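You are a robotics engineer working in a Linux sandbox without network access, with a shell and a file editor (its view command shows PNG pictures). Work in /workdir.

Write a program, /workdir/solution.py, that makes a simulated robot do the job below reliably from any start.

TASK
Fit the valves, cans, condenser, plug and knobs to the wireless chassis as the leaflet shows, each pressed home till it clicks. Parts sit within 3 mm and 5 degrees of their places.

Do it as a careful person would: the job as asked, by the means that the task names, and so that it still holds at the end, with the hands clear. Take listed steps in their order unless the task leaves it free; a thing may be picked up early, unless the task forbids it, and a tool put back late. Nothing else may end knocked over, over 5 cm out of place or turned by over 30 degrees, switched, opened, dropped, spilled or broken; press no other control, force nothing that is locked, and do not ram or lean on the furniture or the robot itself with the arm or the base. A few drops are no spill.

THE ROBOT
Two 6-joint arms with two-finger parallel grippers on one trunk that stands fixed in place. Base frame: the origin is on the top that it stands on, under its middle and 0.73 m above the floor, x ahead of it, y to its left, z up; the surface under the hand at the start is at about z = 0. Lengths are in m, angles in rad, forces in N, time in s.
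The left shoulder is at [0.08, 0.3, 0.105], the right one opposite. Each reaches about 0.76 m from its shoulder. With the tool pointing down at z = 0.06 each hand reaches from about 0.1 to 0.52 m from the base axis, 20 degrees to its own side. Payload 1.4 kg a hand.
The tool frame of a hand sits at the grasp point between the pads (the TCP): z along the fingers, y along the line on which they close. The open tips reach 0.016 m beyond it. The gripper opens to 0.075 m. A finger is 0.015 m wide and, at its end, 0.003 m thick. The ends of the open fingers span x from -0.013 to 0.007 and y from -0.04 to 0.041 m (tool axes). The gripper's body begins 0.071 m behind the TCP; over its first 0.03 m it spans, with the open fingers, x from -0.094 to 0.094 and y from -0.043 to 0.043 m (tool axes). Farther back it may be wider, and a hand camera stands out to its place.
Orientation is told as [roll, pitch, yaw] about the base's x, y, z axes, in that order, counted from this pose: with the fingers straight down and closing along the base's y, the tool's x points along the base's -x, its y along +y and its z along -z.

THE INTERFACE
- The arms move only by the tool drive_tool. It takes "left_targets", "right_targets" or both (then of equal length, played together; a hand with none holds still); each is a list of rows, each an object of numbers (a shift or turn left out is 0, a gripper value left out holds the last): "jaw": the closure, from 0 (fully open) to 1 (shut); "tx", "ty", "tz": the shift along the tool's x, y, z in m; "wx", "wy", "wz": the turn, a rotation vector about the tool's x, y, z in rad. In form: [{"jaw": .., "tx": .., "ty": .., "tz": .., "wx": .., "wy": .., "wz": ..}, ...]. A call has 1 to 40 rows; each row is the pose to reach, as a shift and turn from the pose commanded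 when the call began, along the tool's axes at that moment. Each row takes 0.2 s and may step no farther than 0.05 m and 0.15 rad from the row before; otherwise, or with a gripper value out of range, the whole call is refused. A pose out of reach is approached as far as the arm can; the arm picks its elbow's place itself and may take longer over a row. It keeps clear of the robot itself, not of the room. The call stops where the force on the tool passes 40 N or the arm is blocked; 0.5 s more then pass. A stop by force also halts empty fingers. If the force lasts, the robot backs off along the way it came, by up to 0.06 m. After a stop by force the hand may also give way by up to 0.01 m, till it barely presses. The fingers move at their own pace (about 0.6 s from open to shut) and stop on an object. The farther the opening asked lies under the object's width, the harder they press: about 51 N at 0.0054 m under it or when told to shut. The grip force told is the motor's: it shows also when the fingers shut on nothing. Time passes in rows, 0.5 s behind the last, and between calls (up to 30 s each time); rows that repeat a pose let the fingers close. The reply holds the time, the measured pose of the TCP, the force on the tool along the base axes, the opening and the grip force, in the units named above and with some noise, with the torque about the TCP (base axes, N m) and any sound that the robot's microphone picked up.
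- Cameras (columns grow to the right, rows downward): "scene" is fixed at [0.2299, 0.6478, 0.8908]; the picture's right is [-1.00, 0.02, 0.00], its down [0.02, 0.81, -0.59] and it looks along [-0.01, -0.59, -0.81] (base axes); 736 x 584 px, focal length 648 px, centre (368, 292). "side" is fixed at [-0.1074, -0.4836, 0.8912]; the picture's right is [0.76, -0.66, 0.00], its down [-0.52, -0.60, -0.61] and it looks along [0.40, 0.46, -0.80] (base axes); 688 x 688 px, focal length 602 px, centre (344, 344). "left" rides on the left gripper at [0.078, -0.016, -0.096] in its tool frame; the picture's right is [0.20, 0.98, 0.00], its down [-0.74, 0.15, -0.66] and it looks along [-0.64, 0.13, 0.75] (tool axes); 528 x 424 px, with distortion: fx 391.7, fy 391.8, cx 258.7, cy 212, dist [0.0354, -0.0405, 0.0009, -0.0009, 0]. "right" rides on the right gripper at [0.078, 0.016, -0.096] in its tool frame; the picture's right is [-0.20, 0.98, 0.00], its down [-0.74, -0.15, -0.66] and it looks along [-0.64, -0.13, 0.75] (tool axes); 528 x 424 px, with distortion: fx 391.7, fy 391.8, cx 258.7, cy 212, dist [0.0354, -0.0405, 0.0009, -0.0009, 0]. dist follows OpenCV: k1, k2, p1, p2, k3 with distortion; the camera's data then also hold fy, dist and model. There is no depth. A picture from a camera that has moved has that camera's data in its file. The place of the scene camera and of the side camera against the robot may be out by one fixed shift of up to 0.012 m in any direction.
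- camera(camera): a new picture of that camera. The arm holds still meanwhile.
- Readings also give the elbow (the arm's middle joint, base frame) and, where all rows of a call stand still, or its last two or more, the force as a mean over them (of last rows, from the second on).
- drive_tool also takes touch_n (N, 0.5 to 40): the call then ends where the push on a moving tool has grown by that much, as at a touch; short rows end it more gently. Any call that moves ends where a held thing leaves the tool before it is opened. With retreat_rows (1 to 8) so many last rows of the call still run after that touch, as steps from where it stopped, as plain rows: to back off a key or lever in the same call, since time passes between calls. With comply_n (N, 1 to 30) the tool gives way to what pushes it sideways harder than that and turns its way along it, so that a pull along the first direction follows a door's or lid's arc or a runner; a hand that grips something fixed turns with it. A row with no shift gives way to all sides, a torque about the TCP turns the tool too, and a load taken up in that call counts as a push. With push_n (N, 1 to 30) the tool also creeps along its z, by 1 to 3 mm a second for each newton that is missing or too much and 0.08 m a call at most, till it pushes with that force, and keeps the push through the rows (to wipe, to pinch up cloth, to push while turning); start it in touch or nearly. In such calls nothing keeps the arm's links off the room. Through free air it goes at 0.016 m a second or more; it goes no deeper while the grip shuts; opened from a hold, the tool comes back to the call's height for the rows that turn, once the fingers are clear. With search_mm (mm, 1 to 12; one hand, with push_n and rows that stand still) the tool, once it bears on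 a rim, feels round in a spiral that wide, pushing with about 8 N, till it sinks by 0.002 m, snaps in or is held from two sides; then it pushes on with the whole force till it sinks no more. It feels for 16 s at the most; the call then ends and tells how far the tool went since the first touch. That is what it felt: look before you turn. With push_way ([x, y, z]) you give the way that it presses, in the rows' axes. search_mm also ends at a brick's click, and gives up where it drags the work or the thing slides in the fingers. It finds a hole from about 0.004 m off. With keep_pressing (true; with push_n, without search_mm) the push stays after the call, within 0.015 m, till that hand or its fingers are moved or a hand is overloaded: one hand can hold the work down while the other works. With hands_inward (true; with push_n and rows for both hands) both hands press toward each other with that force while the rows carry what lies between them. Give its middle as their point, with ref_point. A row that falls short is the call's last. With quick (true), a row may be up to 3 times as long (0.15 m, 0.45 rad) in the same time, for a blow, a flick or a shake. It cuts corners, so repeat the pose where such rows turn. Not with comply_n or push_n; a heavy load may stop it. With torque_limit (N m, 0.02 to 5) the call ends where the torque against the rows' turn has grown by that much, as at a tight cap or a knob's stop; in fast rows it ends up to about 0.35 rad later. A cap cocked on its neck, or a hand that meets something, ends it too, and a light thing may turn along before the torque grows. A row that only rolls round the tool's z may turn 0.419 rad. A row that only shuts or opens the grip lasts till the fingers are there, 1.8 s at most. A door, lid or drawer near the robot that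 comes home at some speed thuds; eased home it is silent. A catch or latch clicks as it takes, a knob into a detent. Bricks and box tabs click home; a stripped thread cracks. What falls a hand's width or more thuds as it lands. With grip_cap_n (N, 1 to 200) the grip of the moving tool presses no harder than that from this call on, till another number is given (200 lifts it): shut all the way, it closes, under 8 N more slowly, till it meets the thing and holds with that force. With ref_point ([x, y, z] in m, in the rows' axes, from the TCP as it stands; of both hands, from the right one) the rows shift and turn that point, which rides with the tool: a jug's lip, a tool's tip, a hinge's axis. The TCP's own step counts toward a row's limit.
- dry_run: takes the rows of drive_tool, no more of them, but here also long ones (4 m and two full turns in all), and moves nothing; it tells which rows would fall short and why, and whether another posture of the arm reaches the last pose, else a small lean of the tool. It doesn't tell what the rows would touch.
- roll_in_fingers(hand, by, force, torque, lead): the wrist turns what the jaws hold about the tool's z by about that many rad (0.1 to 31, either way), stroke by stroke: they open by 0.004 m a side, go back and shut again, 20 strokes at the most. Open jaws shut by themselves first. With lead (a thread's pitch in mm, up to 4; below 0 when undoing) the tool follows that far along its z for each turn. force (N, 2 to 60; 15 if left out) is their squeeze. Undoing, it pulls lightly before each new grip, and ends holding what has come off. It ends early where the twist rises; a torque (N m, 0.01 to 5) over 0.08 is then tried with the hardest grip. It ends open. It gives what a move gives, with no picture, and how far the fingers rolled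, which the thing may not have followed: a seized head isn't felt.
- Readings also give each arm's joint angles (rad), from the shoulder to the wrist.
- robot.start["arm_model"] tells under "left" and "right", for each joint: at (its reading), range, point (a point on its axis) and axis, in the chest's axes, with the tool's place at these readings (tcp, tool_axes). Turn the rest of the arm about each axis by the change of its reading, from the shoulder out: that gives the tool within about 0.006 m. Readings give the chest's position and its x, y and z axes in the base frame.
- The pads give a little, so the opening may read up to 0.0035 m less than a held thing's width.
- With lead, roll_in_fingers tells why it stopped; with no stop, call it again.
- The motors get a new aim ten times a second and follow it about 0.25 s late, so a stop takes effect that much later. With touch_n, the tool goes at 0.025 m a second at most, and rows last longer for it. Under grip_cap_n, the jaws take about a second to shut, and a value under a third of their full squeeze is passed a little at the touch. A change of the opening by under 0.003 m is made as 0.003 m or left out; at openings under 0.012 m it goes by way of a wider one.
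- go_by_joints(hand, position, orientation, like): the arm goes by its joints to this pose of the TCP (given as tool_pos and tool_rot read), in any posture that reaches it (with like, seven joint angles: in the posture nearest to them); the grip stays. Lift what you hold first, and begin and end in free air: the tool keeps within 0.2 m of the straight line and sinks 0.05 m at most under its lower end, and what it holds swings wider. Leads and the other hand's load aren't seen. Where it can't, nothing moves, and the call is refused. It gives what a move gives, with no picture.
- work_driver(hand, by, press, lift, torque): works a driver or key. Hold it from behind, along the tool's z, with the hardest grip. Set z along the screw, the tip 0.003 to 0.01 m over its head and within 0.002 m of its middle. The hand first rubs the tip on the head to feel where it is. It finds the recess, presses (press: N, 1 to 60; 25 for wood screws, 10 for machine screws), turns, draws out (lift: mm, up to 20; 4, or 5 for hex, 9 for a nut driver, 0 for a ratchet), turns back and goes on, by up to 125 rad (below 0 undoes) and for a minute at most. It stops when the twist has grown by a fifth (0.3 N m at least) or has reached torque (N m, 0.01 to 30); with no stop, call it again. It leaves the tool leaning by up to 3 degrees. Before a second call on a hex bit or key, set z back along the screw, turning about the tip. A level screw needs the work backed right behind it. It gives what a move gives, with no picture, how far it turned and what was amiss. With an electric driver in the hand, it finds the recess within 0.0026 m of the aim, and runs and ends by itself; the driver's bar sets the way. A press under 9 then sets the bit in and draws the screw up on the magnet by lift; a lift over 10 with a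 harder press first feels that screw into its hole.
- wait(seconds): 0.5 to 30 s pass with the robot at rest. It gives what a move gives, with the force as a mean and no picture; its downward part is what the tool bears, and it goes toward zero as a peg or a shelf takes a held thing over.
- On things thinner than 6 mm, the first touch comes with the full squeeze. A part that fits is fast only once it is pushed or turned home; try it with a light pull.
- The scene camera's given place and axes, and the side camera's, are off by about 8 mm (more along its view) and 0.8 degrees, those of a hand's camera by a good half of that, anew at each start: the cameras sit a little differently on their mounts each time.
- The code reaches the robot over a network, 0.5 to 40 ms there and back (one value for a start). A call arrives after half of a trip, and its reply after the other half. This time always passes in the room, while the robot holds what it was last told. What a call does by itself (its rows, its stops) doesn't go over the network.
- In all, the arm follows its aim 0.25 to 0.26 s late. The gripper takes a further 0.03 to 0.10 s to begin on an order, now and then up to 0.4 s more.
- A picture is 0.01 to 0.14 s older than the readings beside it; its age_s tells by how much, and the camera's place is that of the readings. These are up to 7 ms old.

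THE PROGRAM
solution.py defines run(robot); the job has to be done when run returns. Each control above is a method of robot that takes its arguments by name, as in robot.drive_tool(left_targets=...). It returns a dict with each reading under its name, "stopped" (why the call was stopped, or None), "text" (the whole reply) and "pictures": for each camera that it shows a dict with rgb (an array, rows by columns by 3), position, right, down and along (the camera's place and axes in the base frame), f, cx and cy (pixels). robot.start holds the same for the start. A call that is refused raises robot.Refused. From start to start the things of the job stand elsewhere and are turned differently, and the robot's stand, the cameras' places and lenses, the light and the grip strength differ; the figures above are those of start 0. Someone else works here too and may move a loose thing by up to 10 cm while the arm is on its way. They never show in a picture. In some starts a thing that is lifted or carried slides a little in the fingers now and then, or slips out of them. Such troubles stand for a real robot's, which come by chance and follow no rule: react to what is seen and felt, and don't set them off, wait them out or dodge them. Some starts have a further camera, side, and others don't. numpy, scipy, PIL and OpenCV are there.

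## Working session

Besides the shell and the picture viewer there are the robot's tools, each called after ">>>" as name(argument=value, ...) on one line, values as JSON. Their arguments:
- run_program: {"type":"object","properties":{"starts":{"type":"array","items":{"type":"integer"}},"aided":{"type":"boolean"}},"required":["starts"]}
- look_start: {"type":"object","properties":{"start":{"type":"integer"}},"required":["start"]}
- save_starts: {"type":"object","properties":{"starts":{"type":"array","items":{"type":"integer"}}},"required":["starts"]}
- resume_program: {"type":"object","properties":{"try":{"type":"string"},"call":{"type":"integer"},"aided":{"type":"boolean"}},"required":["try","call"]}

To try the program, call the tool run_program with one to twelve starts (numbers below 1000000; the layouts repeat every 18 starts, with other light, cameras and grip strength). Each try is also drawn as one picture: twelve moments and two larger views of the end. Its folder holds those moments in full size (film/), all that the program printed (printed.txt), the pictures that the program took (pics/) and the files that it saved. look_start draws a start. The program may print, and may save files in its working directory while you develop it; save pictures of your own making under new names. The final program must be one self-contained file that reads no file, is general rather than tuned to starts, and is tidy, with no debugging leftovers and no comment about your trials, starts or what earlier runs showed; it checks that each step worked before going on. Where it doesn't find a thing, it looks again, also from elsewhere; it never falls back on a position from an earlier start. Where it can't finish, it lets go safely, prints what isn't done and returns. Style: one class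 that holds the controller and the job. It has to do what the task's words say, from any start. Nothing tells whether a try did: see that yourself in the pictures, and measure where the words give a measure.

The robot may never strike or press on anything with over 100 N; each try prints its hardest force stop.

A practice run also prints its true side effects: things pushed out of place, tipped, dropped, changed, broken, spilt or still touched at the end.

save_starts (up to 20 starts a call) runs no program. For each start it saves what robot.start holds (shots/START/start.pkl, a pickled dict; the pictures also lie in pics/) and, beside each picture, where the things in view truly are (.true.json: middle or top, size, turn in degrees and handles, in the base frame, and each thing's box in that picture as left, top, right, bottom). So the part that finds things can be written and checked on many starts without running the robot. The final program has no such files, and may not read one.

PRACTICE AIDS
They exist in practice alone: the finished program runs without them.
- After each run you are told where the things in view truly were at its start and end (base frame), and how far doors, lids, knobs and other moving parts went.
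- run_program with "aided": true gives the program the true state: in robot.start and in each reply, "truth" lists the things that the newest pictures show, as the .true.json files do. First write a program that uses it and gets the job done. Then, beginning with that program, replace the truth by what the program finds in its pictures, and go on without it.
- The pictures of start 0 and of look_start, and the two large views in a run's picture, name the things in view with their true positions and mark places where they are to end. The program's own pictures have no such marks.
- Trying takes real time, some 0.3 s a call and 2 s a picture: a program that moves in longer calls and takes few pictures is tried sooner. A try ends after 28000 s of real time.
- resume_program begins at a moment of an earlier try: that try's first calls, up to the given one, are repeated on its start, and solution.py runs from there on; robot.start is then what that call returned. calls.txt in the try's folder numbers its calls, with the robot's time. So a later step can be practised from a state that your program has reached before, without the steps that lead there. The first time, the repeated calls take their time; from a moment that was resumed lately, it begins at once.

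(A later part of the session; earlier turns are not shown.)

```bash
cd /workdir; cat src/b_xgrips.py src/e_plan.py lab/j1.py lab/dev.py build.sh
```

```text
# ---- Grips. A grip is the tool's pose in the part's frame ----

SWEEP = 0.003        # the least that each finger stands off a part before it closes
APPROACH = 0.055     # the hand comes to a grip in a straight line from so far back
LIFT = 0.05
PASSING_COST, ASIDE_COST = 1.5, 6
TOUCH, PRESSES = 6, (11, 15, 18, 21, 24, 27, 30, 33)   # N


def tightness(gap, wanted, least):
    """A cost that grows as a gap falls under what is wanted, and has no end under the least."""
    return np.where(gap < least, np.inf, np.maximum(1 - gap / wanted, 0) ** 2)


def repeat_costs(hand, part, tools):
    """A cost for poses of the tool like those that have been tried with this part."""
    return sum(1.5 * np.exp(-(norm(to_vector(inverse(tool) @ tools) * np.repeat((1, 0.04), 3)) / 0.015) ** 2)
               for tried_hand, tool in part.tried if tried_hand == hand)


def batches(chosen):
    """The indices of the chosen ones, a thousand at a time."""
    indices = np.flatnonzero(chosen)
    return [indices[first:first + 1000] for first in range(0, len(indices), 1000)]


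def judge_grips(shape, poses):
    """The opening of each grip, and a cost for how little of the part the pads hold."""
    heights = np.arange(0.5, shape.length / MM, 1.0)
    halves = MM * np.array([np.interp(heights, *np.transpose(side)[::-1]) for side in shape.sides])
    halves = halves[(np.abs(poses[:, 0, 1]) > 0.7) * (len(halves) - 1)]
    x, _, z = np.moveaxis(place(inverse(poses), MM * heights[:, None] * (0, 0, 1)), -1, 0)
    back, front, _ = finger_section(z)
    inset = np.minimum(np.minimum(x - back, front - x), FINGER[-1, 0] - z)
    half = (halves * (inset > -0.002)).max(1)
    held = ((inset > 0.0015) & (x > -0.012) & (z > -0.018) & (halves > half[:, None] - 0.0005)).sum(1)
    palm = np.min([gap_to(each, place(inverse(poses), part_balls(shape)[:, :3])).min(-1) for each in PALM], 0)
    lengthwise = np.abs(poses[:, 2, 1]) > 0.7
    return (np.where(lengthwise, shape.length, 2 * half),
            np.where(lengthwise, 1.5, 2 * tightness(held * (half > 0), 18, 5)) + tightness(palm, 0.015, 0.006))


@functools.cache
def grips_of(name):
    """All sound grips of a part, but for its spin. Slant is the angle between tool and part, nought from the top."""
    shape = SHAPES[name]
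    height, slant, depth, spin = grid(np.arange(0.002, shape.length, 0.003 if shape.length < 0.04 else 0.005),
                                      np.radians(np.arange(-180, 180, 10)), (0, -0.004, -0.008, -0.011),
                                      np.pi / 2 * np.arange(len(shape.sides)))
    poses = shift(z=height) @ turn("z", spin) @ DOWN @ turn("y", -slant) @ shift(z=depth)
    sound = np.isfinite(judge_grips(shape, poses)[1]) & ((np.abs(np.sin(slant)) > 0.4) | (depth == 0) | (shape.length < 0.04))
    side, depth = grid((-1, 1), (0, -0.005, -0.01) if shape.round and shape.length < 0.065 else [])
    by_the_ends = shift(z=shape.length / 2) @ turn("x", side * np.pi / 2) @ shift(z=depth)
    return grip_table(shape, np.vstack([poses[sound], by_the_ends]))


def grip_table(shape, poses):
    widths, costs = judge_grips(shape, poses)
    slants = np.where(np.abs(poses[:, 2, 1]) > 0.7, np.pi, np.arctan2(-poses[:, 2, 0], -poses[:, 2, 2]))
    return Record(poses=poses, widths=widths, costs=costs, slants=slants)


def spins_of(shape, count):
    """Turns about a part's axis that leave it as it was."""
    return turn("z", circle_of(count if shape.round else 2))


def spread_out(grips, costs, count):
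    """The cheapest grips that differ from each other."""
    marks, costs, chosen = place(grips.poses, np.array([(0, 0, 0), (0.02, 0, -0.03)])), costs.copy(), []
    while len(chosen) < count and np.isfinite(costs.min()):
        chosen.append(costs.argmin())
        apart = norm(marks - marks[chosen[-1]]).max(1)
        costs += np.where(apart < 0.003, np.inf, 0.5 * np.exp(-(apart / 0.012) ** 2))
    return np.array(chosen, int)


def gap_in_passing(giver, first, second, first_widths, second_widths):
    """The least gap between two grippers with these poses in one frame."""
    gaps = []
    for hand, pose, own, other in ((giver, inverse(second) @ first, first_widths, second_widths),
                                   (OTHER[giver], inverse(first) @ second, second_widths, first_widths)):
        balls = [place_balls(pose, each) for each in (finger_balls(own, FINE_MARKS, SWEEP), palm_balls(hand)[::2])]
        gaps.append(gap_to_gripper(np.float32(np.concatenate(balls, -2)), np.float32(other), SWEEP))
    return np.minimum(*gaps)

    # ---- Planning: how to take a part, to pass it on and to put it in ----

    def path_costs(self, hand, paths, widths, things, costs, groups):
        """Adds to each cost that of leading the hand along a path which starts at a grip.

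        Of each group of paths only the cheapest is kept.
        """
        joints, margin = self.joints_for(hand, paths)
        costs = costs + 3 * tightness(margin.min(1), 0.2, 0.03)
        for steps, wanted in ((slice(0, 1), 0.0045), (slice(1, None), 0.008)):
            for some in batches(np.isfinite(costs)):
                fingers = place_balls(paths[some, steps], finger_balls(widths[some], FINE_MARKS, SWEEP)[:, None])
                costs[some] += 4 * tightness(self.gap_to_things(fingers, things).min(1), wanted, -SWEEP)
                costs[some] += np.clip(0.3 - self.gap_to_clutter(fingers[:, 0]) / 0.015, 0, 2)
        for some in batches(np.isfinite(costs)):
            gap = self.room(hand, joints[some][:, [0, -1]], palm_balls(hand), things, rest_posture(OTHER[hand]))
            costs[some] += 4 * tightness(gap.min(1), 0.018, 0.004)
            costs[some] += np.clip(0.3 - self.gap_to_clutter(place_balls(paths[some, 0], palm_balls(hand))) / 0.015, 0, 3)
        best = costs.reshape(groups, -1).argmin(1) + np.arange(groups) * (len(costs) // groups)
        return Record(costs=costs[best], tools=paths[best, 0], index=best)

    def pick_costs(self, hand, part, grips, but=()):
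        """For each grip, the cheapest way to reach it where the part lies and to lift the part."""
        tools = (part.pose @ spins_of(part.shape, 24) @ grips.poses[:, None]).reshape(-1, 4, 4)
        paths = np.stack([tools, tools @ shift(z=-0.006), tools @ shift(z=-0.02), shift(z=0.02) @ tools,
                          shift(z=LIFT) @ tools, tools @ shift(z=-APPROACH)], 1)
        each = len(tools) // len(grips.poses)
        costs = np.repeat(grips.costs, each) + 0.5 * tightness(-tools[:, 2, 2], 1, 0.45) + 4 * tools[:, 2, 1] ** 2
        costs[np.abs(tools[:, 2, 1]) > 0.6] = np.inf
        costs += repeat_costs(hand, part, tools)
        return self.path_costs(hand, paths, np.repeat(grips.widths, each), self.things(but=[part, *but]), costs,
                               len(grips.poses))

    def put_costs(self, hand, part, grips, step):
        """For each grip, the cheapest way to lower the part to its seat in view, to press it home and to leave it."""
        chassis, spins = self.chassis, spins_of(part.shape, 24)
        tools = (chassis.pose @ step.seat @ spins @ grips.poses[:, None]).reshape(-1, 4, 4)
        held = np.repeat(grips.poses, len(spins), 0)
        top = np.maximum(step.clear + 0.01, part.shape.length + 0.022 - held[:, 2, 3])
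        paths = shift(z=np.c_[0 * top, 0 * top + 0.006, top / 2, top]) @ tools[:, None]
        costs = grips.costs + tightness(grips.slants + 0.8, 0.8, 0) + 4 * tightness(1.1 - grips.slants, 0.75, 0)
        costs = np.repeat(costs, len(spins)) + repeat_costs(hand, part, tools)
        joints, margin = self.joints_for(hand, tools)
        costs[margin < 0.03] = np.inf
        for some in batches(np.isfinite(costs)):
            seen = place(inverse(tools[some] @ self.arms[hand].mount) @ chassis.pose, chassis.shape.edges[::8, :3])
            seen = (np.abs(seen[..., 0]) < 0.62 * seen[..., 2]) & (np.abs(seen[..., 1] / seen[..., 2] + 0.22) < 0.28)
            lead = 31 * self.press_lead(hand, joints[some], held[some])
            aims = joints[some] + lead
            costs[some] += 2 * tightness(seen.mean(1), 0.2, 0) + 3 * tightness(0.42 - np.abs(lead).max(1), 0.22, 0)
            costs[some] += 3 * tightness(self.own_room(hand, aims), 0.02, 0)
            costs[some] += tightness(np.minimum(aims - JOINT_LOW, JOINT_HIGH - aims).min(1), 0.05, 0.02)
        return self.path_costs(hand, paths, np.repeat(grips.widths, len(spins)), self.things(but=[part]), costs,
                               len(grips.poses))

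    def best_pass(self, giver, part, firsts, first_costs, seconds, second_costs):
        """The cheapest way to pass a part from one of the first grips to one of the second, or None."""
        spins = spins_of(part.shape, 12)
        i, j, k = grid(spread_out(firsts, first_costs, 24), spread_out(seconds, second_costs, 30), np.arange(len(spins)))
        first, second, costs = firsts.poses[i], spins[k] @ seconds.poses[j], first_costs[i] + second_costs[j]
        gaps, best = np.full(len(i), FAR), None
        totals = np.where((first[:, :3, 2] * second[:, :3, 2]).sum(1) < 0.6, costs, np.inf)
        for most, back_first, back_second in ((len(i), 0, 0), (600, 0, 0.012), (400, 0.012, 0), (300, 0, 0.03), (200, 0.03, 0)):
            totals[np.argsort(totals)[most:]] = np.inf
            for some in batches(np.isfinite(totals)):
                gaps[some] = np.minimum(gaps[some], gap_in_passing(
                    giver, first[some] @ shift(z=-back_first), second[some] @ shift(z=-back_second),
                    firsts.widths[i[some]], seconds.widths[j[some]]))
                totals[some] = costs[some] + 4 * tightness(gaps[some], 0.011, 0.001)
        for n in np.argsort(totals)[:60]:
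            if totals[n] < (best.cost - 0.2 if best else np.inf):
                meeting = self.meeting(giver, first[n], second[n])
                if meeting and (best is None or totals[n] + meeting.cost < best.cost):
                    best = Record(cost=totals[n] + meeting.cost, first=i[n], second=second[n], width=seconds.widths[j[n]],
                                  pose=meeting.pose)
        return best

    def meeting(self, giver, first, second, count=4000):
        """The best pose in the air for a part that both hands hold by these grips, or None."""
        poses = shift(*self.random.uniform((0.2, -0.18, 0.15), (0.44, 0.18, 0.32), (count, 3)).T)
        poses[:, :3, :3] = Rotation.from_quat(self.random.normal(size=(count, 4))).as_matrix()
        costs, postures, things = 3 * (poses[:, 2, 3] - 0.15), {}, self.things()
        for hand, grip in ((giver, first), (OTHER[giver], second)):
            postures[hand], margin = self.joints_for(hand, poses[:, None] @ grip @ shift(z=[0, -APPROACH]))
            costs += 2 * tightness(margin.min(1), 0.25, 0.08) + 0.5 * np.maximum(np.abs(postures[hand][:, 0, 4]) - 1, 0)
        live = np.argsort(costs)[:min(30, np.isfinite(costs).sum())]
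        if not len(live):
            return None
        links = {}
        for hand in SIDES:
            balls = self.hand_balls(hand, 0.05)
            costs[live] += 2 * tightness(self.room(hand, postures[hand][live], balls, things).min(1), FAR, BERTH)
            links[hand] = self.arm_balls(hand, postures[hand][live, 0], balls)
        for hand in SIDES:
            gap = gap_between(np.concatenate(links[hand][:3], -2), np.concatenate(links[OTHER[hand]], -2))
            costs[live] += 2 * tightness(gap, FAR, 0.012)
        best = live[costs[live].argmin()]
        return Record(cost=costs[best], pose=poses[best]) if np.isfinite(costs[best]) else None

    def plan(self, part, step=None):
        """The cheapest way on for a part that lies or is held: to its seat, to the other hand, or only aside."""
        grips = grips_of(part.name)
        puts = functools.cache(lambda hand: self.put_costs(hand, part, grips, step))
        if part.hand:
            firsts = grip_table(part.shape, self.arms[part.hand].grip[None])
            firsts.costs[:] = np.minimum(firsts.costs, 2)
            picks = {part.hand: Record(costs=firsts.costs, tools=self.tool(part.hand)[None])}
        else:
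            firsts, picks = grips, {hand: self.pick_costs(hand, part, grips) for hand in SIDES}
        plans = [Record(cost=pick.costs.min() + ASIDE_COST, hand=hand, first=pick.costs.argmin(), put=None, passing=None)
                 for hand, pick in picks.items()]
        hands = sorted((hand for hand in picks if step and np.isfinite(picks[hand].costs.min())),
                       key=lambda hand: picks[hand].costs.min())
        for hand in hands:
            put = self.put_costs(hand, part, firsts, step) if part.hand else puts(hand)
            costs = picks[hand].costs + put.costs
            plans.append(Record(cost=costs.min(), hand=hand, first=costs.argmin(), put=put.tools[costs.argmin()], passing=None))
        for hand in hands:
            if picks[hand].costs.min() + PASSING_COST < min(each.cost for each in plans):
                passing = self.best_pass(hand, part, firsts, picks[hand].costs, grips, puts(OTHER[hand]).costs + PASSING_COST)
                if passing:
                    plans.append(Record(cost=passing.cost, hand=hand, first=passing.first, put=None, passing=passing))
        best = min(plans, key=lambda each: each.cost)
        best.tool, best.width = picks[best.hand].tools[best.first], firsts.widths[best.first]
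        return best


def _sl(g): return (round(np.degrees(np.arctan2(-g[2, 0], -g[2, 2]))), round(1000 * g[2, 3]))
def _v(p): 
    v = to_vector(p); return '[%s mm | %s deg]' % (' '.join('%.1f' % x for x in 1000 * v[:3]), ' '.join('%.1f' % x for x in np.degrees(v[3:])))
class Job(Dev):
    depth = 0
    def say(self, *a): log('%6.1f %5.0f' % (self.reply['time_s'], time.time() - self.t0), 'c%d' % len(self.LOG), ' ' * self.depth, *a)
    def __init__(self, robot):
        self.t0 = time.time(); super().__init__(robot)
    def true_of(self, name, at):
        key = name.split()[0] if 'valve' in name or 'knob' in name else name
        c = [t for t in self.truth or [] if key in t['name'] and name.split()[-1] in t['name'] and 'board' not in t['name']]
        return min(c, key=lambda t: norm(np.subtract(t['centre'], at))) if c else None
    def look(self, hand):
        v = super().look(hand); return v
    def see_part(self, view, part, pose, pivot, spread):
        try: seen = super().see_part(view, part, pose, pivot, spread)
        finally:
            b = self.seen; m = shift(z=part.shape.length / 2); t = self.true_of(part.name, (b.pose @ m)[:3, 3])
            self.VIEWS[view.index].setdefault('seen', []).append((part.name, pose, b.pose))
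            self.say('see v%d %s rating %.2f n %d moved' % (view.index, part.name, b.rating, b.count), _v(inverse(pivot) @ b.pose @ inverse(pose) @ pivot), 'tilt %.1f' % np.degrees(np.arccos(b.pose[2, 2])),
                     t and ('T', np.round(1000 * ((b.pose @ m)[:3, 3] - t['centre'])).astype(int).tolist(), t.get('tilt')))
        return seen
    def see_chassis(self, view):
        p = super().see_chassis(view); self.VIEWS[view.index]['chassis'] = p
        self.say('chassis off', _v(inverse(self.chassis.pose) @ p)); return p
    def see_seat(self, hand, seat):
        goal, view = super().see_seat(hand, seat); self.say('part against seat', _v(inverse(goal) @ self.arms[hand].part.pose), self.true_seat(self.arms[hand].part)); return goal, view
    def settle(self, hand, tool, *a, **k):
        arm = self.arms[hand]; point = inverse(arm.grip) if arm.part else np.eye(4); self.settling = True
        n = len(self.LOG); before = _v(inverse(tool @ point) @ self.tool(hand) @ point)
        try: super().settle(hand, tool, *a, **k)
        finally: self.settling = False
        self.say('settle', before, '->', _v(inverse(tool @ point) @ self.tool(hand) @ point), len(self.LOG) - n)
    def nudge(self, hand, steps=np.zeros(6), force=0.0):
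        before = self.tool(hand); r = super().nudge(hand, steps, force); arm = self.arms[hand]
        if not getattr(self, 'settling', 0): self.say('nudge F', force, ''.join('-0+'[int(x) + 1] for x in np.sign(steps)), 'went', np.round(1000 * (self.tool(hand) - before)[:3, 3], 1), arm.part and 'z %.1f' % (1000 * arm.part.pose[2, 3]), self.reply[hand + '_force'])
        return r
    def see_seated(self, view, part, goal, height):
        r = super().see_seated(view, part, goal, height); self.say('STANCE', part.name, 'held' if part.hand else 'free', _v(r), 'tilt %.1f' % np.degrees(np.arccos(r[2, 2])), self.true_seat(part)); return r
    def true_seat(self, part):
        ch = [t for t in self.robot.start.get('truth') or [] if 'chassis' in t['name']]; ch = [t for t in self.truth or [] if 'chassis' in t['name']] or ch
        t = self.true_of(part.name, (part.pose @ shift(z=part.shape.length / 2))[:3, 3])
        if not ch or not t: return ''
        at = place(inverse(shift(*ch[0]['centre'][:2]) @ turn('z', np.radians(ch[0]['yaw']))), np.array([t['centre']]))[0]
        st = min(STEPS, key=lambda s: norm(s.seat[:2, 3] - at[:2]))
        return 'TRUE', np.round(1000 * (at - st.seat[:3, 3] - (0, 0, part.shape.length / 2)), 1).tolist(), t.get('tilt'), t['foot_top_z'][0], round((t['yaw'] - ch[0]['yaw']) % 360)
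    def set_jaws(self, hand, opening):
        super().set_jaws(hand, opening); self.say('jaws', hand, '%.1f -> %.1f' % (1000 * opening, 1000 * self.arms[hand].opening), self.reply[hand + '_finger_force'])
    def plan(self, part, step=None):
        P = super().plan(part, step); g = inverse(part.pose) @ P.tool
        self.say('plan', part.name, P.hand, 'put' if P.put is not None else 'pass' if P.passing else 'ASIDE', 'cost %.1f' % P.cost, _sl(g), 'w %.1f' % (1000 * P.width), P.passing and _sl(P.passing.second)); return P
    def fit_part(self, *a, **k):
        self.fitted = super().fit_part(*a, **k); return self.fitted
    def accept(self, part, found, views):
        old = part.pose; super().accept(part, found, views); m = shift(z=part.shape.length / 2)
        self.say('accept', part.name, 'rating %.2f' % found.rating, (part.pose @ m)[:3, 3], 'tilt %.0f' % np.degrees(np.arccos(part.pose[2, 2])), 'votes %.1f' % part.votes, '' if old is None else 'moved %.1f' % (1000 * norm((part.pose @ m - old @ m)[:3, 3])))
    def lose(self, part):
        self.say('LOSE', part.name, part.hand); super().lose(part)
    def attempt(self, work, *arguments):
        def logged(*a):
            try: work(*a)
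            except Exception as e:
                self.say('TROUBLE', repr(e), ' < '.join('%s:%d' % (f.name, f.lineno) for f in traceback.extract_tb(e.__traceback__)[::-1] if f.name not in ('traced', 'logged')))
                self.troubles = getattr(self, 'troubles', 0) + 1
                if self.troubles > MOST_TROUBLES: raise SystemError('enough')
                raise
        if work == self.recover:
            try: logged()
            except (Trouble, self.robot.Refused): pass
        else: super().attempt(logged, *arguments)
        self.save()
def _trace(name):
    def traced(self, *a, **k):
        self.say(name.upper(), *[x if isinstance(x, str) else x.name for x in a if isinstance(x, str) or hasattr(x, 'name')]); self.depth += 1
        try: return getattr(super(Job, self), name)(*a, **k)
        finally: self.depth -= 1
    setattr(Job, name, traced)
for _n in 'work_on survey_table learn_arm find_parts inspect seek pick take pass_on set_aside put_in lower set_upright press let_go recover back_out find_chassis_again in_the_way'.split():
    if hasattr(Assembler, _n): _trace(_n)
MOST_TROUBLES = 12
ORDER = {}
def run(robot):
    J = Job(robot)
    import os
    n = int(os.getcwd().split('start')[-1].split('_')[0])
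    if n in ORDER: STEPS[:] = [STEPS[k] for k in ORDER[n]]; J.undone = list(STEPS)
    try: J.do_job()
    except SystemError: print('gave up')
    except Exception: log(traceback.format_exc()); print(traceback.format_exc()[-600:])
    finally: J.say('END', [s.name for s in J.undone], {h: a.friction.round(2).tolist() for h, a in J.arms.items()}); J.save()


import builtins, pickle, time, traceback, copy
np.set_printoptions(precision=4, suppress=True, linewidth=220)
_out = open('out.txt', 'w')
def log(*a): builtins.print(*a, file=_out, flush=True)
ALL_STEPS = list(STEPS)
class Dev(Assembler):
    def __init__(self, robot):
        self.LOG, self.VIEWS, self.truth = [], [], robot.start.get('truth')
        super().__init__(robot)
    def note(self, reply):
        super().note(reply)
        self.LOG.append(({h: (a.aim, a.joints) for h, a in self.arms.items()}, {k: v for k, v in reply.items() if k not in ('pictures', 'text', 'arm_model')}))
        if reply['stopped'] or 'out of reach' in reply['text']: log('  !!', reply['time_s'], [l for l in reply['text'].split('\n') if 'stop' in l or 'reach' in l])
        if reply.get('heard'): log('  heard', reply['time_s'], reply['heard'])
    def look(self, hand):
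        robot = self.robot; got = {}
        class Spy:
            def camera(_, **kw):
                got.update(robot.camera(**kw)); return got
        self.robot = Spy()
        try: view = super().look(hand)
        finally: self.robot = robot
        self.truth = got.get('truth'); view.index = len(self.VIEWS)
        self.VIEWS.append(dict(hand=hand, postures=view.postures, picture={k: v for k, v in got['pictures'][hand].items() if k != 'rgb'}, truth=self.truth, time=self.reply['time_s'],
                               errors={h: a.errors for h, a in self.arms.items()}, grips={h: (a.part.name, a.grip) for h, a in self.arms.items() if a.part},
                               done=[k for k, s in enumerate(ALL_STEPS) if not any(s is u for u in self.undone) and any(s is u for u in STEPS)], fixtures={k: f.pose for k, f in self.fixtures.items()}, parts=[(p.name, p.pose, p.hand) for p in self.parts]))
        return view
    def save(self):
        pickle.dump(dict(log=self.LOG, views=self.VIEWS, errors={h: a.errors for h, a in self.arms.items()}, mounts={h: a.mount for h, a in self.arms.items()},
                         fixtures={k: f.pose for k, f in self.fixtures.items()}, sightings=[vars(s) for s in self.sightings], truth=self.robot.start.get('truth'),
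                         extra=getattr(self, 'extra', None)), open('log.pkl', 'wb'))
#!/bin/bash
# usage: build.sh [dev files...]  -> solution.py
cd /workdir; cat src/[a-y]_*.py > solution.py
if [ $# -gt 0 ]; then cat lab/dev.py "$@" >> solution.py; else cat src/z_run.py >> solution.py; fi
cat src/[a-y]_*.py > core.py
```

```bash
cd /workdir; cat src/b_vision.py; cat src/d_scene.py | head -200
```

```text
# ---- Pictures. A thing is a shape at a pose; a view is a picture with its camera ----

COARSE = 3   # colours and depths are kept for squares of so many pixels


def straighten(picture):
    """The lens and the undistorted picture, as square roots so that edges in shade count too."""
    lens = np.array([[picture["f"], 0, picture["cx"]], [0, picture["fy"], picture["cy"]], [0, 0, 1]])
    maps = cv2.initUndistortRectifyMap(lens, np.array(picture["dist"]), None, lens, picture["rgb"].shape[1::-1],
                                       cv2.CV_32FC1)
    tone = np.sqrt(picture["rgb"].astype(np.float32) / 255 + 0.01)
    tone = cv2.remap(tone, *maps, cv2.INTER_LINEAR, borderMode=cv2.BORDER_REPLICATE)
    return lens, cv2.GaussianBlur(tone, (0, 0), 0.5)


def project(view, points):
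    local = (points - view.camera[:3, 3]) @ view.camera[:3, :3]
    return local[..., :2] / np.maximum(local[..., 2:], 0.01) * view.lens.diagonal()[:2] + view.lens[:2, 2]


def rays_of(view, rows, columns):
    """The rays through coarse pixels, each as long as it takes to get a metre deeper."""
    pixels = COARSE * np.c_[columns, rows] + (COARSE - 1) / 2
    return np.c_[(pixels - view.lens[:2, 2]) / view.lens.diagonal()[:2], np.ones(len(rows))] @ view.camera[:3, :3].T


def solids_of(pieces, pose):
    """Each piece as its faces and a ball round it, in the base's frame."""
    back = inverse(pose)
    return [(each.faces @ back, pose[:3, :3] @ each.centre + pose[:3, 3], norm(each.half)) for each in pieces]


def solids_in(things):
    return [solid for thing in things for solid in solids_of(thing.shape.pieces, thing.pose)]


def ball_solids(balls):
    ways = unit(np.array([way for way in itertools.product((-1, 0, 1), repeat=3) if any(way)], float))
    return [(np.c_[ways, -ways @ ball[:3] - ball[3]], ball[:3], 1.15 * ball[3]) for ball in balls]


def in_front_of(thing, view, solids):
    """The solids that may hide some of a thing."""
    eye = view.camera[:3, 3]
    offsets = np.array([place(thing.pose, thing.shape.bounds.centre)[0]] + [centre for _, centre, _ in solids]) - eye
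    radii, ranges = np.array([norm(thing.shape.bounds.half) + 0.015] + [radius for *_, radius in solids]), norm(offsets)
    spans = np.where(radii < ranges, np.arcsin(np.minimum(radii / ranges, 1)), np.pi)
    apart = np.arccos(np.clip(unit(offsets) @ unit(offsets[0]), -1, 1))
    near = (apart < spans + spans[0]) & (ranges - radii < ranges[0] + radii[0])
    return [solids[k] for k in np.flatnonzero(near[1:])]


def first_hit(eye, rays, solids):
    """After how many of its own lengths each ray first meets a solid, and which one."""
    reach, which, ways = np.full(len(rays), np.inf), np.full(len(rays), -1), unit(rays)
    for index, (faces, centre, radius) in enumerate(solids):
        offset = centre - eye
        tangent = offset @ offset - radius ** 2
        near = np.flatnonzero(ways @ offset > (np.sqrt(tangent) if tangent > 0 else -1))
        if len(near):
            slope = rays[near] @ faces[:, :3].T + 1e-12
            crossing = -(faces[:, :3] @ eye + faces[:, 3] + 0.0004) / slope
            enter = np.where(slope < 0, crossing, 0).max(1)
            hit = (enter < np.where(slope > 0, crossing, np.inf).min(1)) & (enter < reach[near])
            reach[near[hit]], which[near[hit]] = enter[hit], index
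    return reach, which


def shows(view, points):
    """Whether points lie in the picture and before any of the robot."""
    pixels, depths = project(view, points), (points - view.camera[:3, 3]) @ view.camera[:3, 2]
    column, row = np.moveaxis(np.int32(np.clip(pixels / COARSE, 0, np.subtract(view.depth.shape[::-1], 1))), -1, 0)
    inside = ((pixels > 4) & (pixels < np.subtract(view.tone.shape[1::-1], 4))).all(-1)
    return inside & (depths > 0.02) & (depths < view.depth[row, column])


def outline(view, shape, pose, solids=(), spacing=3.0):
    """The points of a thing's outlines and edges that the view shows, their pixels and normals."""
    eye, ahead = view.camera[:3, 3], view.camera[:3, 2]
    points, ways = [place(pose, shape.edges[:, :3])], [shape.edges[:, 3:] @ pose[:3, :3].T]
    for each in shape.pieces:
        corners = place(pose, each.corners)
        if each.outlined and ((corners - eye) @ ahead).min() > 0.02:
            pixels = project(view, corners)
            start = cv2.convexHull(pixels.astype(np.float32), returnPoints=False)[:, 0]
            end = np.roll(start, -1)
            run = np.r_[0, np.cumsum(norm(pixels[end] - pixels[start]) + 1e-9)]
            at = np.arange(0.5, run[-1], spacing)
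            side = np.searchsorted(run, at) - 1
            ways.append(corners[end[side]] - corners[start[side]])
            points.append(corners[start[side]] + ways[-1] * ((at - run[side]) / np.diff(run)[side])[:, None])
    points, ways = np.vstack(points), unit(np.vstack(ways))
    shown = shows(view, points)
    shown[shown] = first_hit(eye, points[shown] - eye, [*solids, *solids_of(shape.pieces, pose)])[0] >= 1
    points, ways = points[shown], ways[shown]
    pixels = project(view, points)
    return points, pixels, unit(project(view, points + 1e-4 * ways) - pixels)[:, ::-1] * (1, -1)


def edges_across(view, pixels, normals, reach):
    """The offsets and strengths of the picture's edges along each normal."""
    steps, colours = np.arange(-reach - 1, reach + 1.01, 0.5), 0
    for aside in (-1.2, 0, 1.2):
        line = (pixels + aside * normals[:, ::-1] * (1, -1))[:, None] + steps[:, None] * normals[:, None]
        colours = colours + cv2.remap(view.tone, line.astype(np.float32), None, cv2.INTER_LINEAR,
                                      borderMode=cv2.BORDER_REPLICATE)
    change = norm(colours[:, 3:] - colours[:, :-3]) / 4.5
    before, here, after = change[:, :-2], change[:, 1:-1], change[:, 2:]
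    peak = (here > before) & (here >= after) & (here > 0.006)
    offsets = steps[1:-4] + 0.75 + 0.25 * (before - after) / np.minimum(before - 2 * here + after, -1e-9)
    strengths = peak * here ** 2 / (here ** 2 + 0.02 ** 2)
    best = np.argsort(-strengths, axis=1)[:, :max(4, int(reach))]
    return np.take_along_axis(offsets * peak, best, 1), np.take_along_axis(strengths, best, 1)


def fit(views, thing, pivot, spread, blurs=(5, 3, 2, 1.5), play=(0.0007, 0.003), others=()):
    """Moves a thing till its outlines lie on the pictures' edges.

    It shifts along and turns about the pivot's axes, as far as the spread makes likely. Each view
    may disagree with the rest by some play. The match is the share of the outline that was found.
    """
    back, slack = inverse(pivot), np.diag(np.repeat(play, 3) ** 2)
    prior, move, own = np.diag(1 / np.array(spread, float) ** 2), np.zeros(6), np.zeros((len(views), 6))
    solids = solids_in(others)
    blockers = [in_front_of(thing, view, solids) for view in views]
    for blur in blurs:
        traces = []
        for view, solids, at in zip(views, blockers, own):
            points, pixels, normals = outline(view, thing.shape, pivot @ from_vector(at) @ back @ thing.pose, solids)
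            if len(points) < 8:
                points, pixels, normals = np.zeros((1, 3)), np.full((1, 2), -99.0), np.zeros((1, 2))
            local = place(inverse(view.camera), points)
            pull = np.c_[normals, -(normals * local[:, :2]).sum(1) / local[:, 2]] * view.lens[0, 0] / local[:, 2:]
            pull = pull @ view.camera[:3, :3].T @ pivot[:3, :3]
            slopes = np.c_[pull, np.cross(place(back, points) - at[:3], pull)]
            offsets, strengths = edges_across(view, pixels, normals, 3 * blur)
            traces.append((slopes, offsets + (slopes @ at)[:, None], strengths))
        for _ in range(6):
            sums, found = [], []
            for (slopes, offsets, strengths), at in zip(traces, own):
                weights = strengths * np.exp(-0.5 * ((offsets - (slopes @ at)[:, None]) / blur) ** 2)
                total = weights.sum(1)
                found.append(total / (total + 0.25))
                weighted = slopes.T * found[-1] / (1 + blur ** 2)
                sums.append((weighted @ slopes, weighted @ ((weights * offsets).sum(1) / (total + 1e-12))))
            damped = [np.linalg.solve(np.eye(6) + matrix @ slack, np.c_[matrix, vector]) for matrix, vector in sums]
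            move = np.linalg.solve(prior + sum(damped)[:, :6], sum(damped)[:, 6])
            own = np.array([move + slack @ (both[:, 6] - both[:, :6] @ move) for both in damped])
    found = np.concatenate(found)
    return Record(shape=thing.shape, pose=pivot @ from_vector(move) @ back @ thing.pose, match=found.mean() / 0.8,
                  count=len(found), information=sum(damped)[:, :6])


def edge_ways(tone, blur):
    """The way that edges run at each pixel, as cosine and sine of twice their normal's angle."""
    across, down = cv2.Sobel(tone, -1, 1, 0) / 8, cv2.Sobel(tone, -1, 0, 1) / 8
    xx, xy, yy = (across * across).sum(2), (across * down).sum(2), (down * down).sum(2)
    return cv2.GaussianBlur(np.dstack([xx - yy, 2 * xy]) / (xx + yy + 0.015 ** 2)[..., None], (0, 0), blur)


def slide_onto(view, thing, reach):
    """A thing's pose, swung about the camera till its outlines lie about on the picture's edges."""
    _, pixels, normals = outline(view, thing.shape, thing.pose, spacing=6)
    margin = reach + 40
    ways, centre, best = np.pad(edge_ways(view.tone, 2), ((margin, margin),) * 2 + ((0, 0),)), view.lens[:2, 2], None
    for roll in np.radians(np.arange(-6, 7, 2)) * reach / 50:
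        rolled = turn("z", roll)[:2, :2]
        spots = np.round((pixels - centre) @ rolled.T + centre).astype(int) + margin
        score = np.zeros((reach + 1, reach + 1), np.float32)
        for (x, y), (u, v) in zip(spots, normals @ rolled.T):
            score += ways[y - reach:y + reach + 1:2, x - reach:x + reach + 1:2] @ np.float32([u * u - v * v, 2 * u * v])
        if best is None or score.max() > best[0]:
            row, column = np.unravel_index(score.argmax(), score.shape)
            best = score.max(), roll, np.array([2 * row - reach, reach - 2 * column]) / view.lens[0, 0]
    return view.camera @ from_vector(np.r_[0, 0, 0, -best[2], 0]) @ turn("z", best[1]) @ inverse(view.camera) @ thing.pose

    # ---- Looking ----

    def look(self, hand):
        picture = self.robot.camera(camera=hand)["pictures"][hand]
        self.note_pose(hand, camera_pose(picture) @ inverse(self.arms[hand].mount))
        return self.view_of(hand, picture, {name: (arm.joints + arm.lag, arm.opening) for name, arm in self.arms.items()})

    def view_of(self, hand, picture, postures):
        """The first few pictures of a camera also tell its colour cast."""
        lens, tone = straighten(picture)
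        height, width = np.array(tone.shape[:2]) // COARSE
        shades = shade_of(tone[:height * COARSE, :width * COARSE].reshape(height, COARSE, width, COARSE, 3).mean((1, 3)))
        odds = self.arms[hand].cast_odds
        if len(odds) < 6:
            odds.append(colour_odds(np.float32(shades[2:height // 2:9, 4::9].reshape(-1, 3) - CASTS[:, None])).max(-1).sum(-1))
        likeness = likeness_of(shades - CASTS[sum(odds).argmax()])
        return self.locate(Record(hand=hand, lens=lens, tone=tone, likeness=likeness, postures=postures))

    def locate(self, view):
        """Gives a view its camera's pose and the depth of the robot in it, by the latest calibration."""
        view.camera, solids = self.camera(view.hand, view.postures[view.hand][0]), []
        for hand, (joints, opening) in view.postures.items():
            balls = self.arm_balls(hand, joints, palm_balls(hand))
            solids += solids_of(finger_pieces(opening), self.frames(hand, joints)[3])
            solids += ball_solids(np.vstack(balls[:2] if hand == view.hand else balls))
            solids += solids_of(ARM_FOOT.pieces, self.stands[hand].pose)
        height, width = view.likeness.shape[:2]
        depth = first_hit(view.camera[:3, 3], rays_of(view, *grid(np.arange(height), np.arange(width))), solids)[0]
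        view.depth = cv2.erode(np.float32(depth).reshape(height, width), np.ones((3, 3)), borderType=cv2.BORDER_REPLICATE)
        view.depth[int(0.88 * height):] = 0   # the lowest rows show the gripper's own body
        return view

    def survey(self, hand, spots, count, distances=(0.22, 0.34), lowest=0.8, hiding=()):
        """Yields views that together show the spots from several sides, none looking flatter than lowest."""
        self.park(OTHER[hand])
        arm, tries = self.arms[hand], 12000
        heading, roll = self.random.uniform(-np.pi, np.pi, (2, tries))
        aimed = shift(*spots[self.random.integers(len(spots), size=tries)].T) @ turn("z", heading)
        aimed = aimed @ turn("y", np.pi / 2 + self.random.uniform(lowest, np.pi / 2, tries)) @ turn("z", roll)
        cameras = aimed @ shift(z=-self.random.uniform(*distances, tries)) @ turn("x", -0.17)
        joints, margin = self.joints_for(hand, cameras @ inverse(arm.mount))
        chosen = np.flatnonzero((margin > 0.08) & (np.abs(joints[:, 4]) < 1.2))[:500]
        chosen = chosen[self.free_room(hand, joints[chosen]) > 1.25 * BERTH] if len(chosen) else chosen
        joints, local = joints[chosen], place(inverse(cameras[chosen]), spots)
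        across, down = np.moveaxis(local[..., :2] / np.maximum(local[..., 2:], 0.01), -1, 0)
        shown = (np.abs(across) < 0.58) & (down > -0.46) & (down < np.where(np.abs(across) < 0.14, 0.3, -0.06))
        eyes, solids = cameras[chosen, :3, 3], solids_in(hiding)
        shown &= np.array([first_hit(spot, eyes - spot, solids)[0] > 1 for spot in spots]).T
        worth = shown * np.minimum(distances[0] / norm(local), 1)
        rays, fresh, novel = unit(spots - eyes[:, None]), np.ones(worth.shape), np.ones(len(joints))
        while count and novel.any():
            gain = (worth * fresh).sum(1) * novel * np.exp(-0.25 * np.abs(joints - arm.joints) @ JOINT_REACH)
            best = np.argmax(gain + 1e-9 * novel)
            novel *= 1 - np.exp(-(norm(joints - joints[best]) / 0.9) ** 2)
            route = self.route(hand, joints[best])
            if route is not None:
                self.follow(hand, route)
                fresh *= 1 - worth[best] * (0.4 + 0.6 * np.exp(-(norm(rays - rays[best]) / 0.4) ** 2))
                count -= 1
                yield self.look(hand)

    # ---- Calibration on the chassis and the boards ----

    def fit_fixture(self, view, fixture, reach=0):
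        """Where one view shows a fixture, seeking it that many pixels off, or None."""
        if fixture.pose is None or len(outline(view, fixture.shape, fixture.pose)[0]) < 100:
            return None
        guess = Record(shape=fixture.shape, pose=slide_onto(view, fixture, reach) if reach else fixture.pose)
        found = fit([view], guess, view.camera @ SIGHTING_POINT, np.repeat((0.01, 0.04) if reach else (0.004, 0.015), 3),
                    (5, 4, 3, 2, 1.5), (0.0004, 0.002),
                    self.things(but=[fixture]) + [part for part in self.parts if part.hand])
        return found if found.match > 0.75 and found.count > 80 else None

    def sight(self, view, fixture, reach=0):
        """Keeps where the camera was against a fixture, if the view shows it."""
        found = self.fit_fixture(view, fixture, reach)
        if found:
            self.sightings.append(Record(hand=view.hand, name=fixture.name, joints=view.postures[view.hand][0],
                                         seen=inverse(found.pose) @ view.camera @ SIGHTING_POINT,
                                         weight=np.linalg.cholesky(found.information + 1e-3 * np.eye(6)).T))
        return found is not None

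    def calibrate(self):
        """Finds the arms' errors and the fixtures' places that best explain all sightings."""
        names = list(dict.fromkeys(each.name for each in self.sightings))
        poses, groups = np.array([self.fixtures[name].pose for name in names]), []
        for index, hand in enumerate(SIDES):
            rows = [(names.index(each.name), each.joints, each.seen, each.weight) for each in self.sightings if each.hand == hand]
            groups += [(hand, slice(18 * index, 18 * index + 18), *map(np.array, zip(*rows)))] if rows else []

        def moved(values):
            x, y, heading = values[36:].reshape(-1, 3).T
            return poses @ shift(x, y) @ turn("z", heading)

        def misfits(values):
            result = [values[:36] / np.tile(ERROR_SPREAD, 2), values[36:] / 0.1]
            for hand, errors, which, joints, seen, weight in groups:
                miss = inverse(moved(values)[which] @ seen) @ self.camera(hand, joints, values[errors]) @ SIGHTING_POINT
                result.append((weight @ to_vector(miss)[..., None]).ravel())
            return np.concatenate(result)

        start = np.r_[self.arms["left"].errors, self.arms["right"].errors, np.zeros(3 * len(names))]
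        values = least_squares(misfits, start, loss="soft_l1", f_scale=2.5, x_scale=0.01, max_nfev=30).x
        self.arms["left"].errors, self.arms["right"].errors = values[:18], values[18:36]
        for name, pose in zip(names, moved(values)):
            self.fixtures[name].pose = pose

    # ---- Finding things ----

    def find_fixture(self, fixture, views, cells):
        """Seeks a fixture that stands on the table, and notes its pose if its edges fit."""
        shape, best, slope = fixture.shape, None, LEAFLET_SLOPE * (fixture.name == "leaflet")
        x, y, heading = (self.random.uniform(*bounds, 30000) for bounds in BOUNDS[fixture.name])
        poses = shift(x, y) @ turn("z", heading) @ turn("x", slope)
        for pose in search(cells, LEAFLET_FOOT if slope else shape, poses, (0.006, 0.006, 0, 0, 0, 0.04), self.random,
                           6 if slope else 3, shape.bounds.half * CORNERS, 1):
            guess = Record(shape=shape, pose=pose)
            if len(views) == 1:
                guess.pose = slide_onto(views[0], guess, 30)
            loose = 0.03 if len(views) == 1 else 0.005
            found = fit(views, guess, origin_of(pose), (0.01, 0.01, loose / 3, loose, loose, 0.05), (8, 6, 4, 3, 2, 1.5),
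                        others=self.things(but=[fixture]))
            if found.count > 300 and (best is None or found.match > best.match):
                best = found
        if best is None or best.match < (0.6 if "board" in fixture.name else 0.85):
            return False
        fixture.pose = best.pose if slope else on_table(best.pose)
        return True

    def fit_part(self, views, shape, pose, others, blurs=(6, 4, 3, 2, 1.3), spread=(0.005, 0.15), most=10):
        """Fits a resting part in the nearest views that show it, and rates the fit by its edges and colours."""
        middle = pose @ shift(z=shape.length / 2)
        depths = [(middle[:3, 3] - view.camera[:3, 3]) @ view.camera[:3, 2] for view in views]
        views = [views[k] for k in np.argsort(depths) if 0.04 < depths[k] < 0.45 and shows(views[k], middle[:3, 3])]
        if not views:
            return Record(shape=shape, pose=pose, rating=0.0, count=0)
        others = [other for other in others if gap_to(other.shape.bounds, place(inverse(other.pose), middle[:3, 3])) < 0.12]
        spread = np.repeat(spread, 3) * (1, 1, 1, 1, 1, 1e-3 if shape.round else 1)
        found = fit(views[:most], Record(shape=shape, pose=pose), middle, spread, blurs, others=others)
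        colour, around = colour_match(views[:most], found, others)
        found.rating = (0.5 * found.match + 0.25 * colour + 0.3 * min(around, 0.8)) * found.count / (found.count + 10)
        found.rating -= min(20 * max(abs(self.height_over_ground(found)) - 0.003, 0), 0.15)
        return found

    def height_over_ground(self, part):
        """How far a part floats over the table, a board or the deck; below nought if it is sunk into one."""
        corners = place(part.pose, np.vstack([each.corners for each in part.shape.pieces]))
        corners = np.vstack([corners, (corners + corners[::-1]) / 2, (corners + np.roll(corners, 32, 0)) / 2])
        grounds = [each for each in self.fixtures.values() if each.name != "leaflet" and each.pose is not None]
        return min([corners[:, 2].min()] + [gap_to(each.shape.pieces[0], place(inverse(each.pose), corners)).min()
                                            for each in grounds])

    def offers_for(self, shape, views, cells, known, count):
        """Fits of a shape at the places that have its colours, each the best of many ways to lie or stand."""
        looks = cells.colours[..., :11, [each.colour for each in shape.pieces]].sum(-1) * (cells.seen[..., :11] > 0.8)
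        odds = np.float64(looks.ravel()) ** 2 + 1e-12
        spots = np.unravel_index(self.random.choice(odds.size, 30000, p=odds / odds.sum()), looks.shape)
        stances, middle = stances_of(shape), shift(z=shape.length / 2)
        poses = shift(*(FIRST_CELL + CELL * np.transpose(spots)).T) @ self.random.choice(stances, 30000)
        poses = search(cells, shape, poses, (0.004, 0.004, 0.003, 0.1, 0.1, 0.15), self.random, 6 * count, middle[None, :3, 3], 1.6)

        def best_of(guesses, most):
            rough = [self.fit_part(views, shape, guess, known, (6, 4, 2.5), (0.005, 0.25), 4) for guess in guesses]
            return [self.fit_part(views, shape, each.pose, known) for each in sorted(rough, key=lambda each: -each.rating)[:most]]

        tried = [np.zeros(3)]
        for pose in [each.pose for each in best_of(poses, count) if each.rating > 0.6] + list(poses[:count - 2]):
            if norm(tried - (pose @ middle)[:3, 3]).min() > 0.012:
                tried.append((pose @ middle)[:3, 3])
                best = max(best_of([pose, *origin_of(pose @ middle) @ stances], 3), key=lambda each: each.rating)
                yield self.polish(views, best, known) if best.rating > 0.65 else best

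    def polish(self, views, found, others, margin=0.0):
        """A fit may have caught on an edge beside the right one, so it is tried again from poses near by."""
        middle = shift(z=found.shape.length / 2)
        steps = [np.eye(4), DOWN, shift(z=0.007), shift(z=-0.007), *turn("x", [0.4, -0.4]), *turn("y", [0.4, -0.4])]
        steps = steps[:4] if found.shape.length > 0.04 else steps
        trials = [self.fit_part(views, found.shape, found.pose @ middle @ step @ inverse(middle), others, (4, 2.5, 1.7, 1.3))
                  for step in steps]
        return max([found, *trials], key=lambda each: each.rating + margin * (each is found))

    def find_parts(self, views):
        """Seeks the lost parts anywhere that the views show. The best fit is taken first, and so on."""
        for count, least in ((2, 0.84), (4, 0.8), (6, 0.76)):
            known, lost = self.things(), [part.name for part in self.parts if part.pose is None]
            if not lost:
                return
            cells = gather(views, known)
            offers = [(name, offer) for name in dict.fromkeys(lost)
                      for offer in self.offers_for(SHAPES[name], views, cells, known, count * lost.count(name))]
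            for name, offer in sorted(offers, key=lambda each: -each[1].rating):
                wanted = [part for part in self.parts if part.name == name and part.pose is None]
                middle = place_balls(offer.pose, np.array([(*offer.shape.bounds.centre, 0)]))
                if wanted and offer.rating > least and self.gap_to_things(middle, self.things()) > 0.002:
                    self.accept(wanted[0], offer, views)

    def accept(self, part, found, views):
        """Takes a fit as the part's place, set down on what it rests on."""
        part.votes *= 0 if part.pose is None else np.sign(part.pose[:3, 2] @ found.pose[:3, 2])
```

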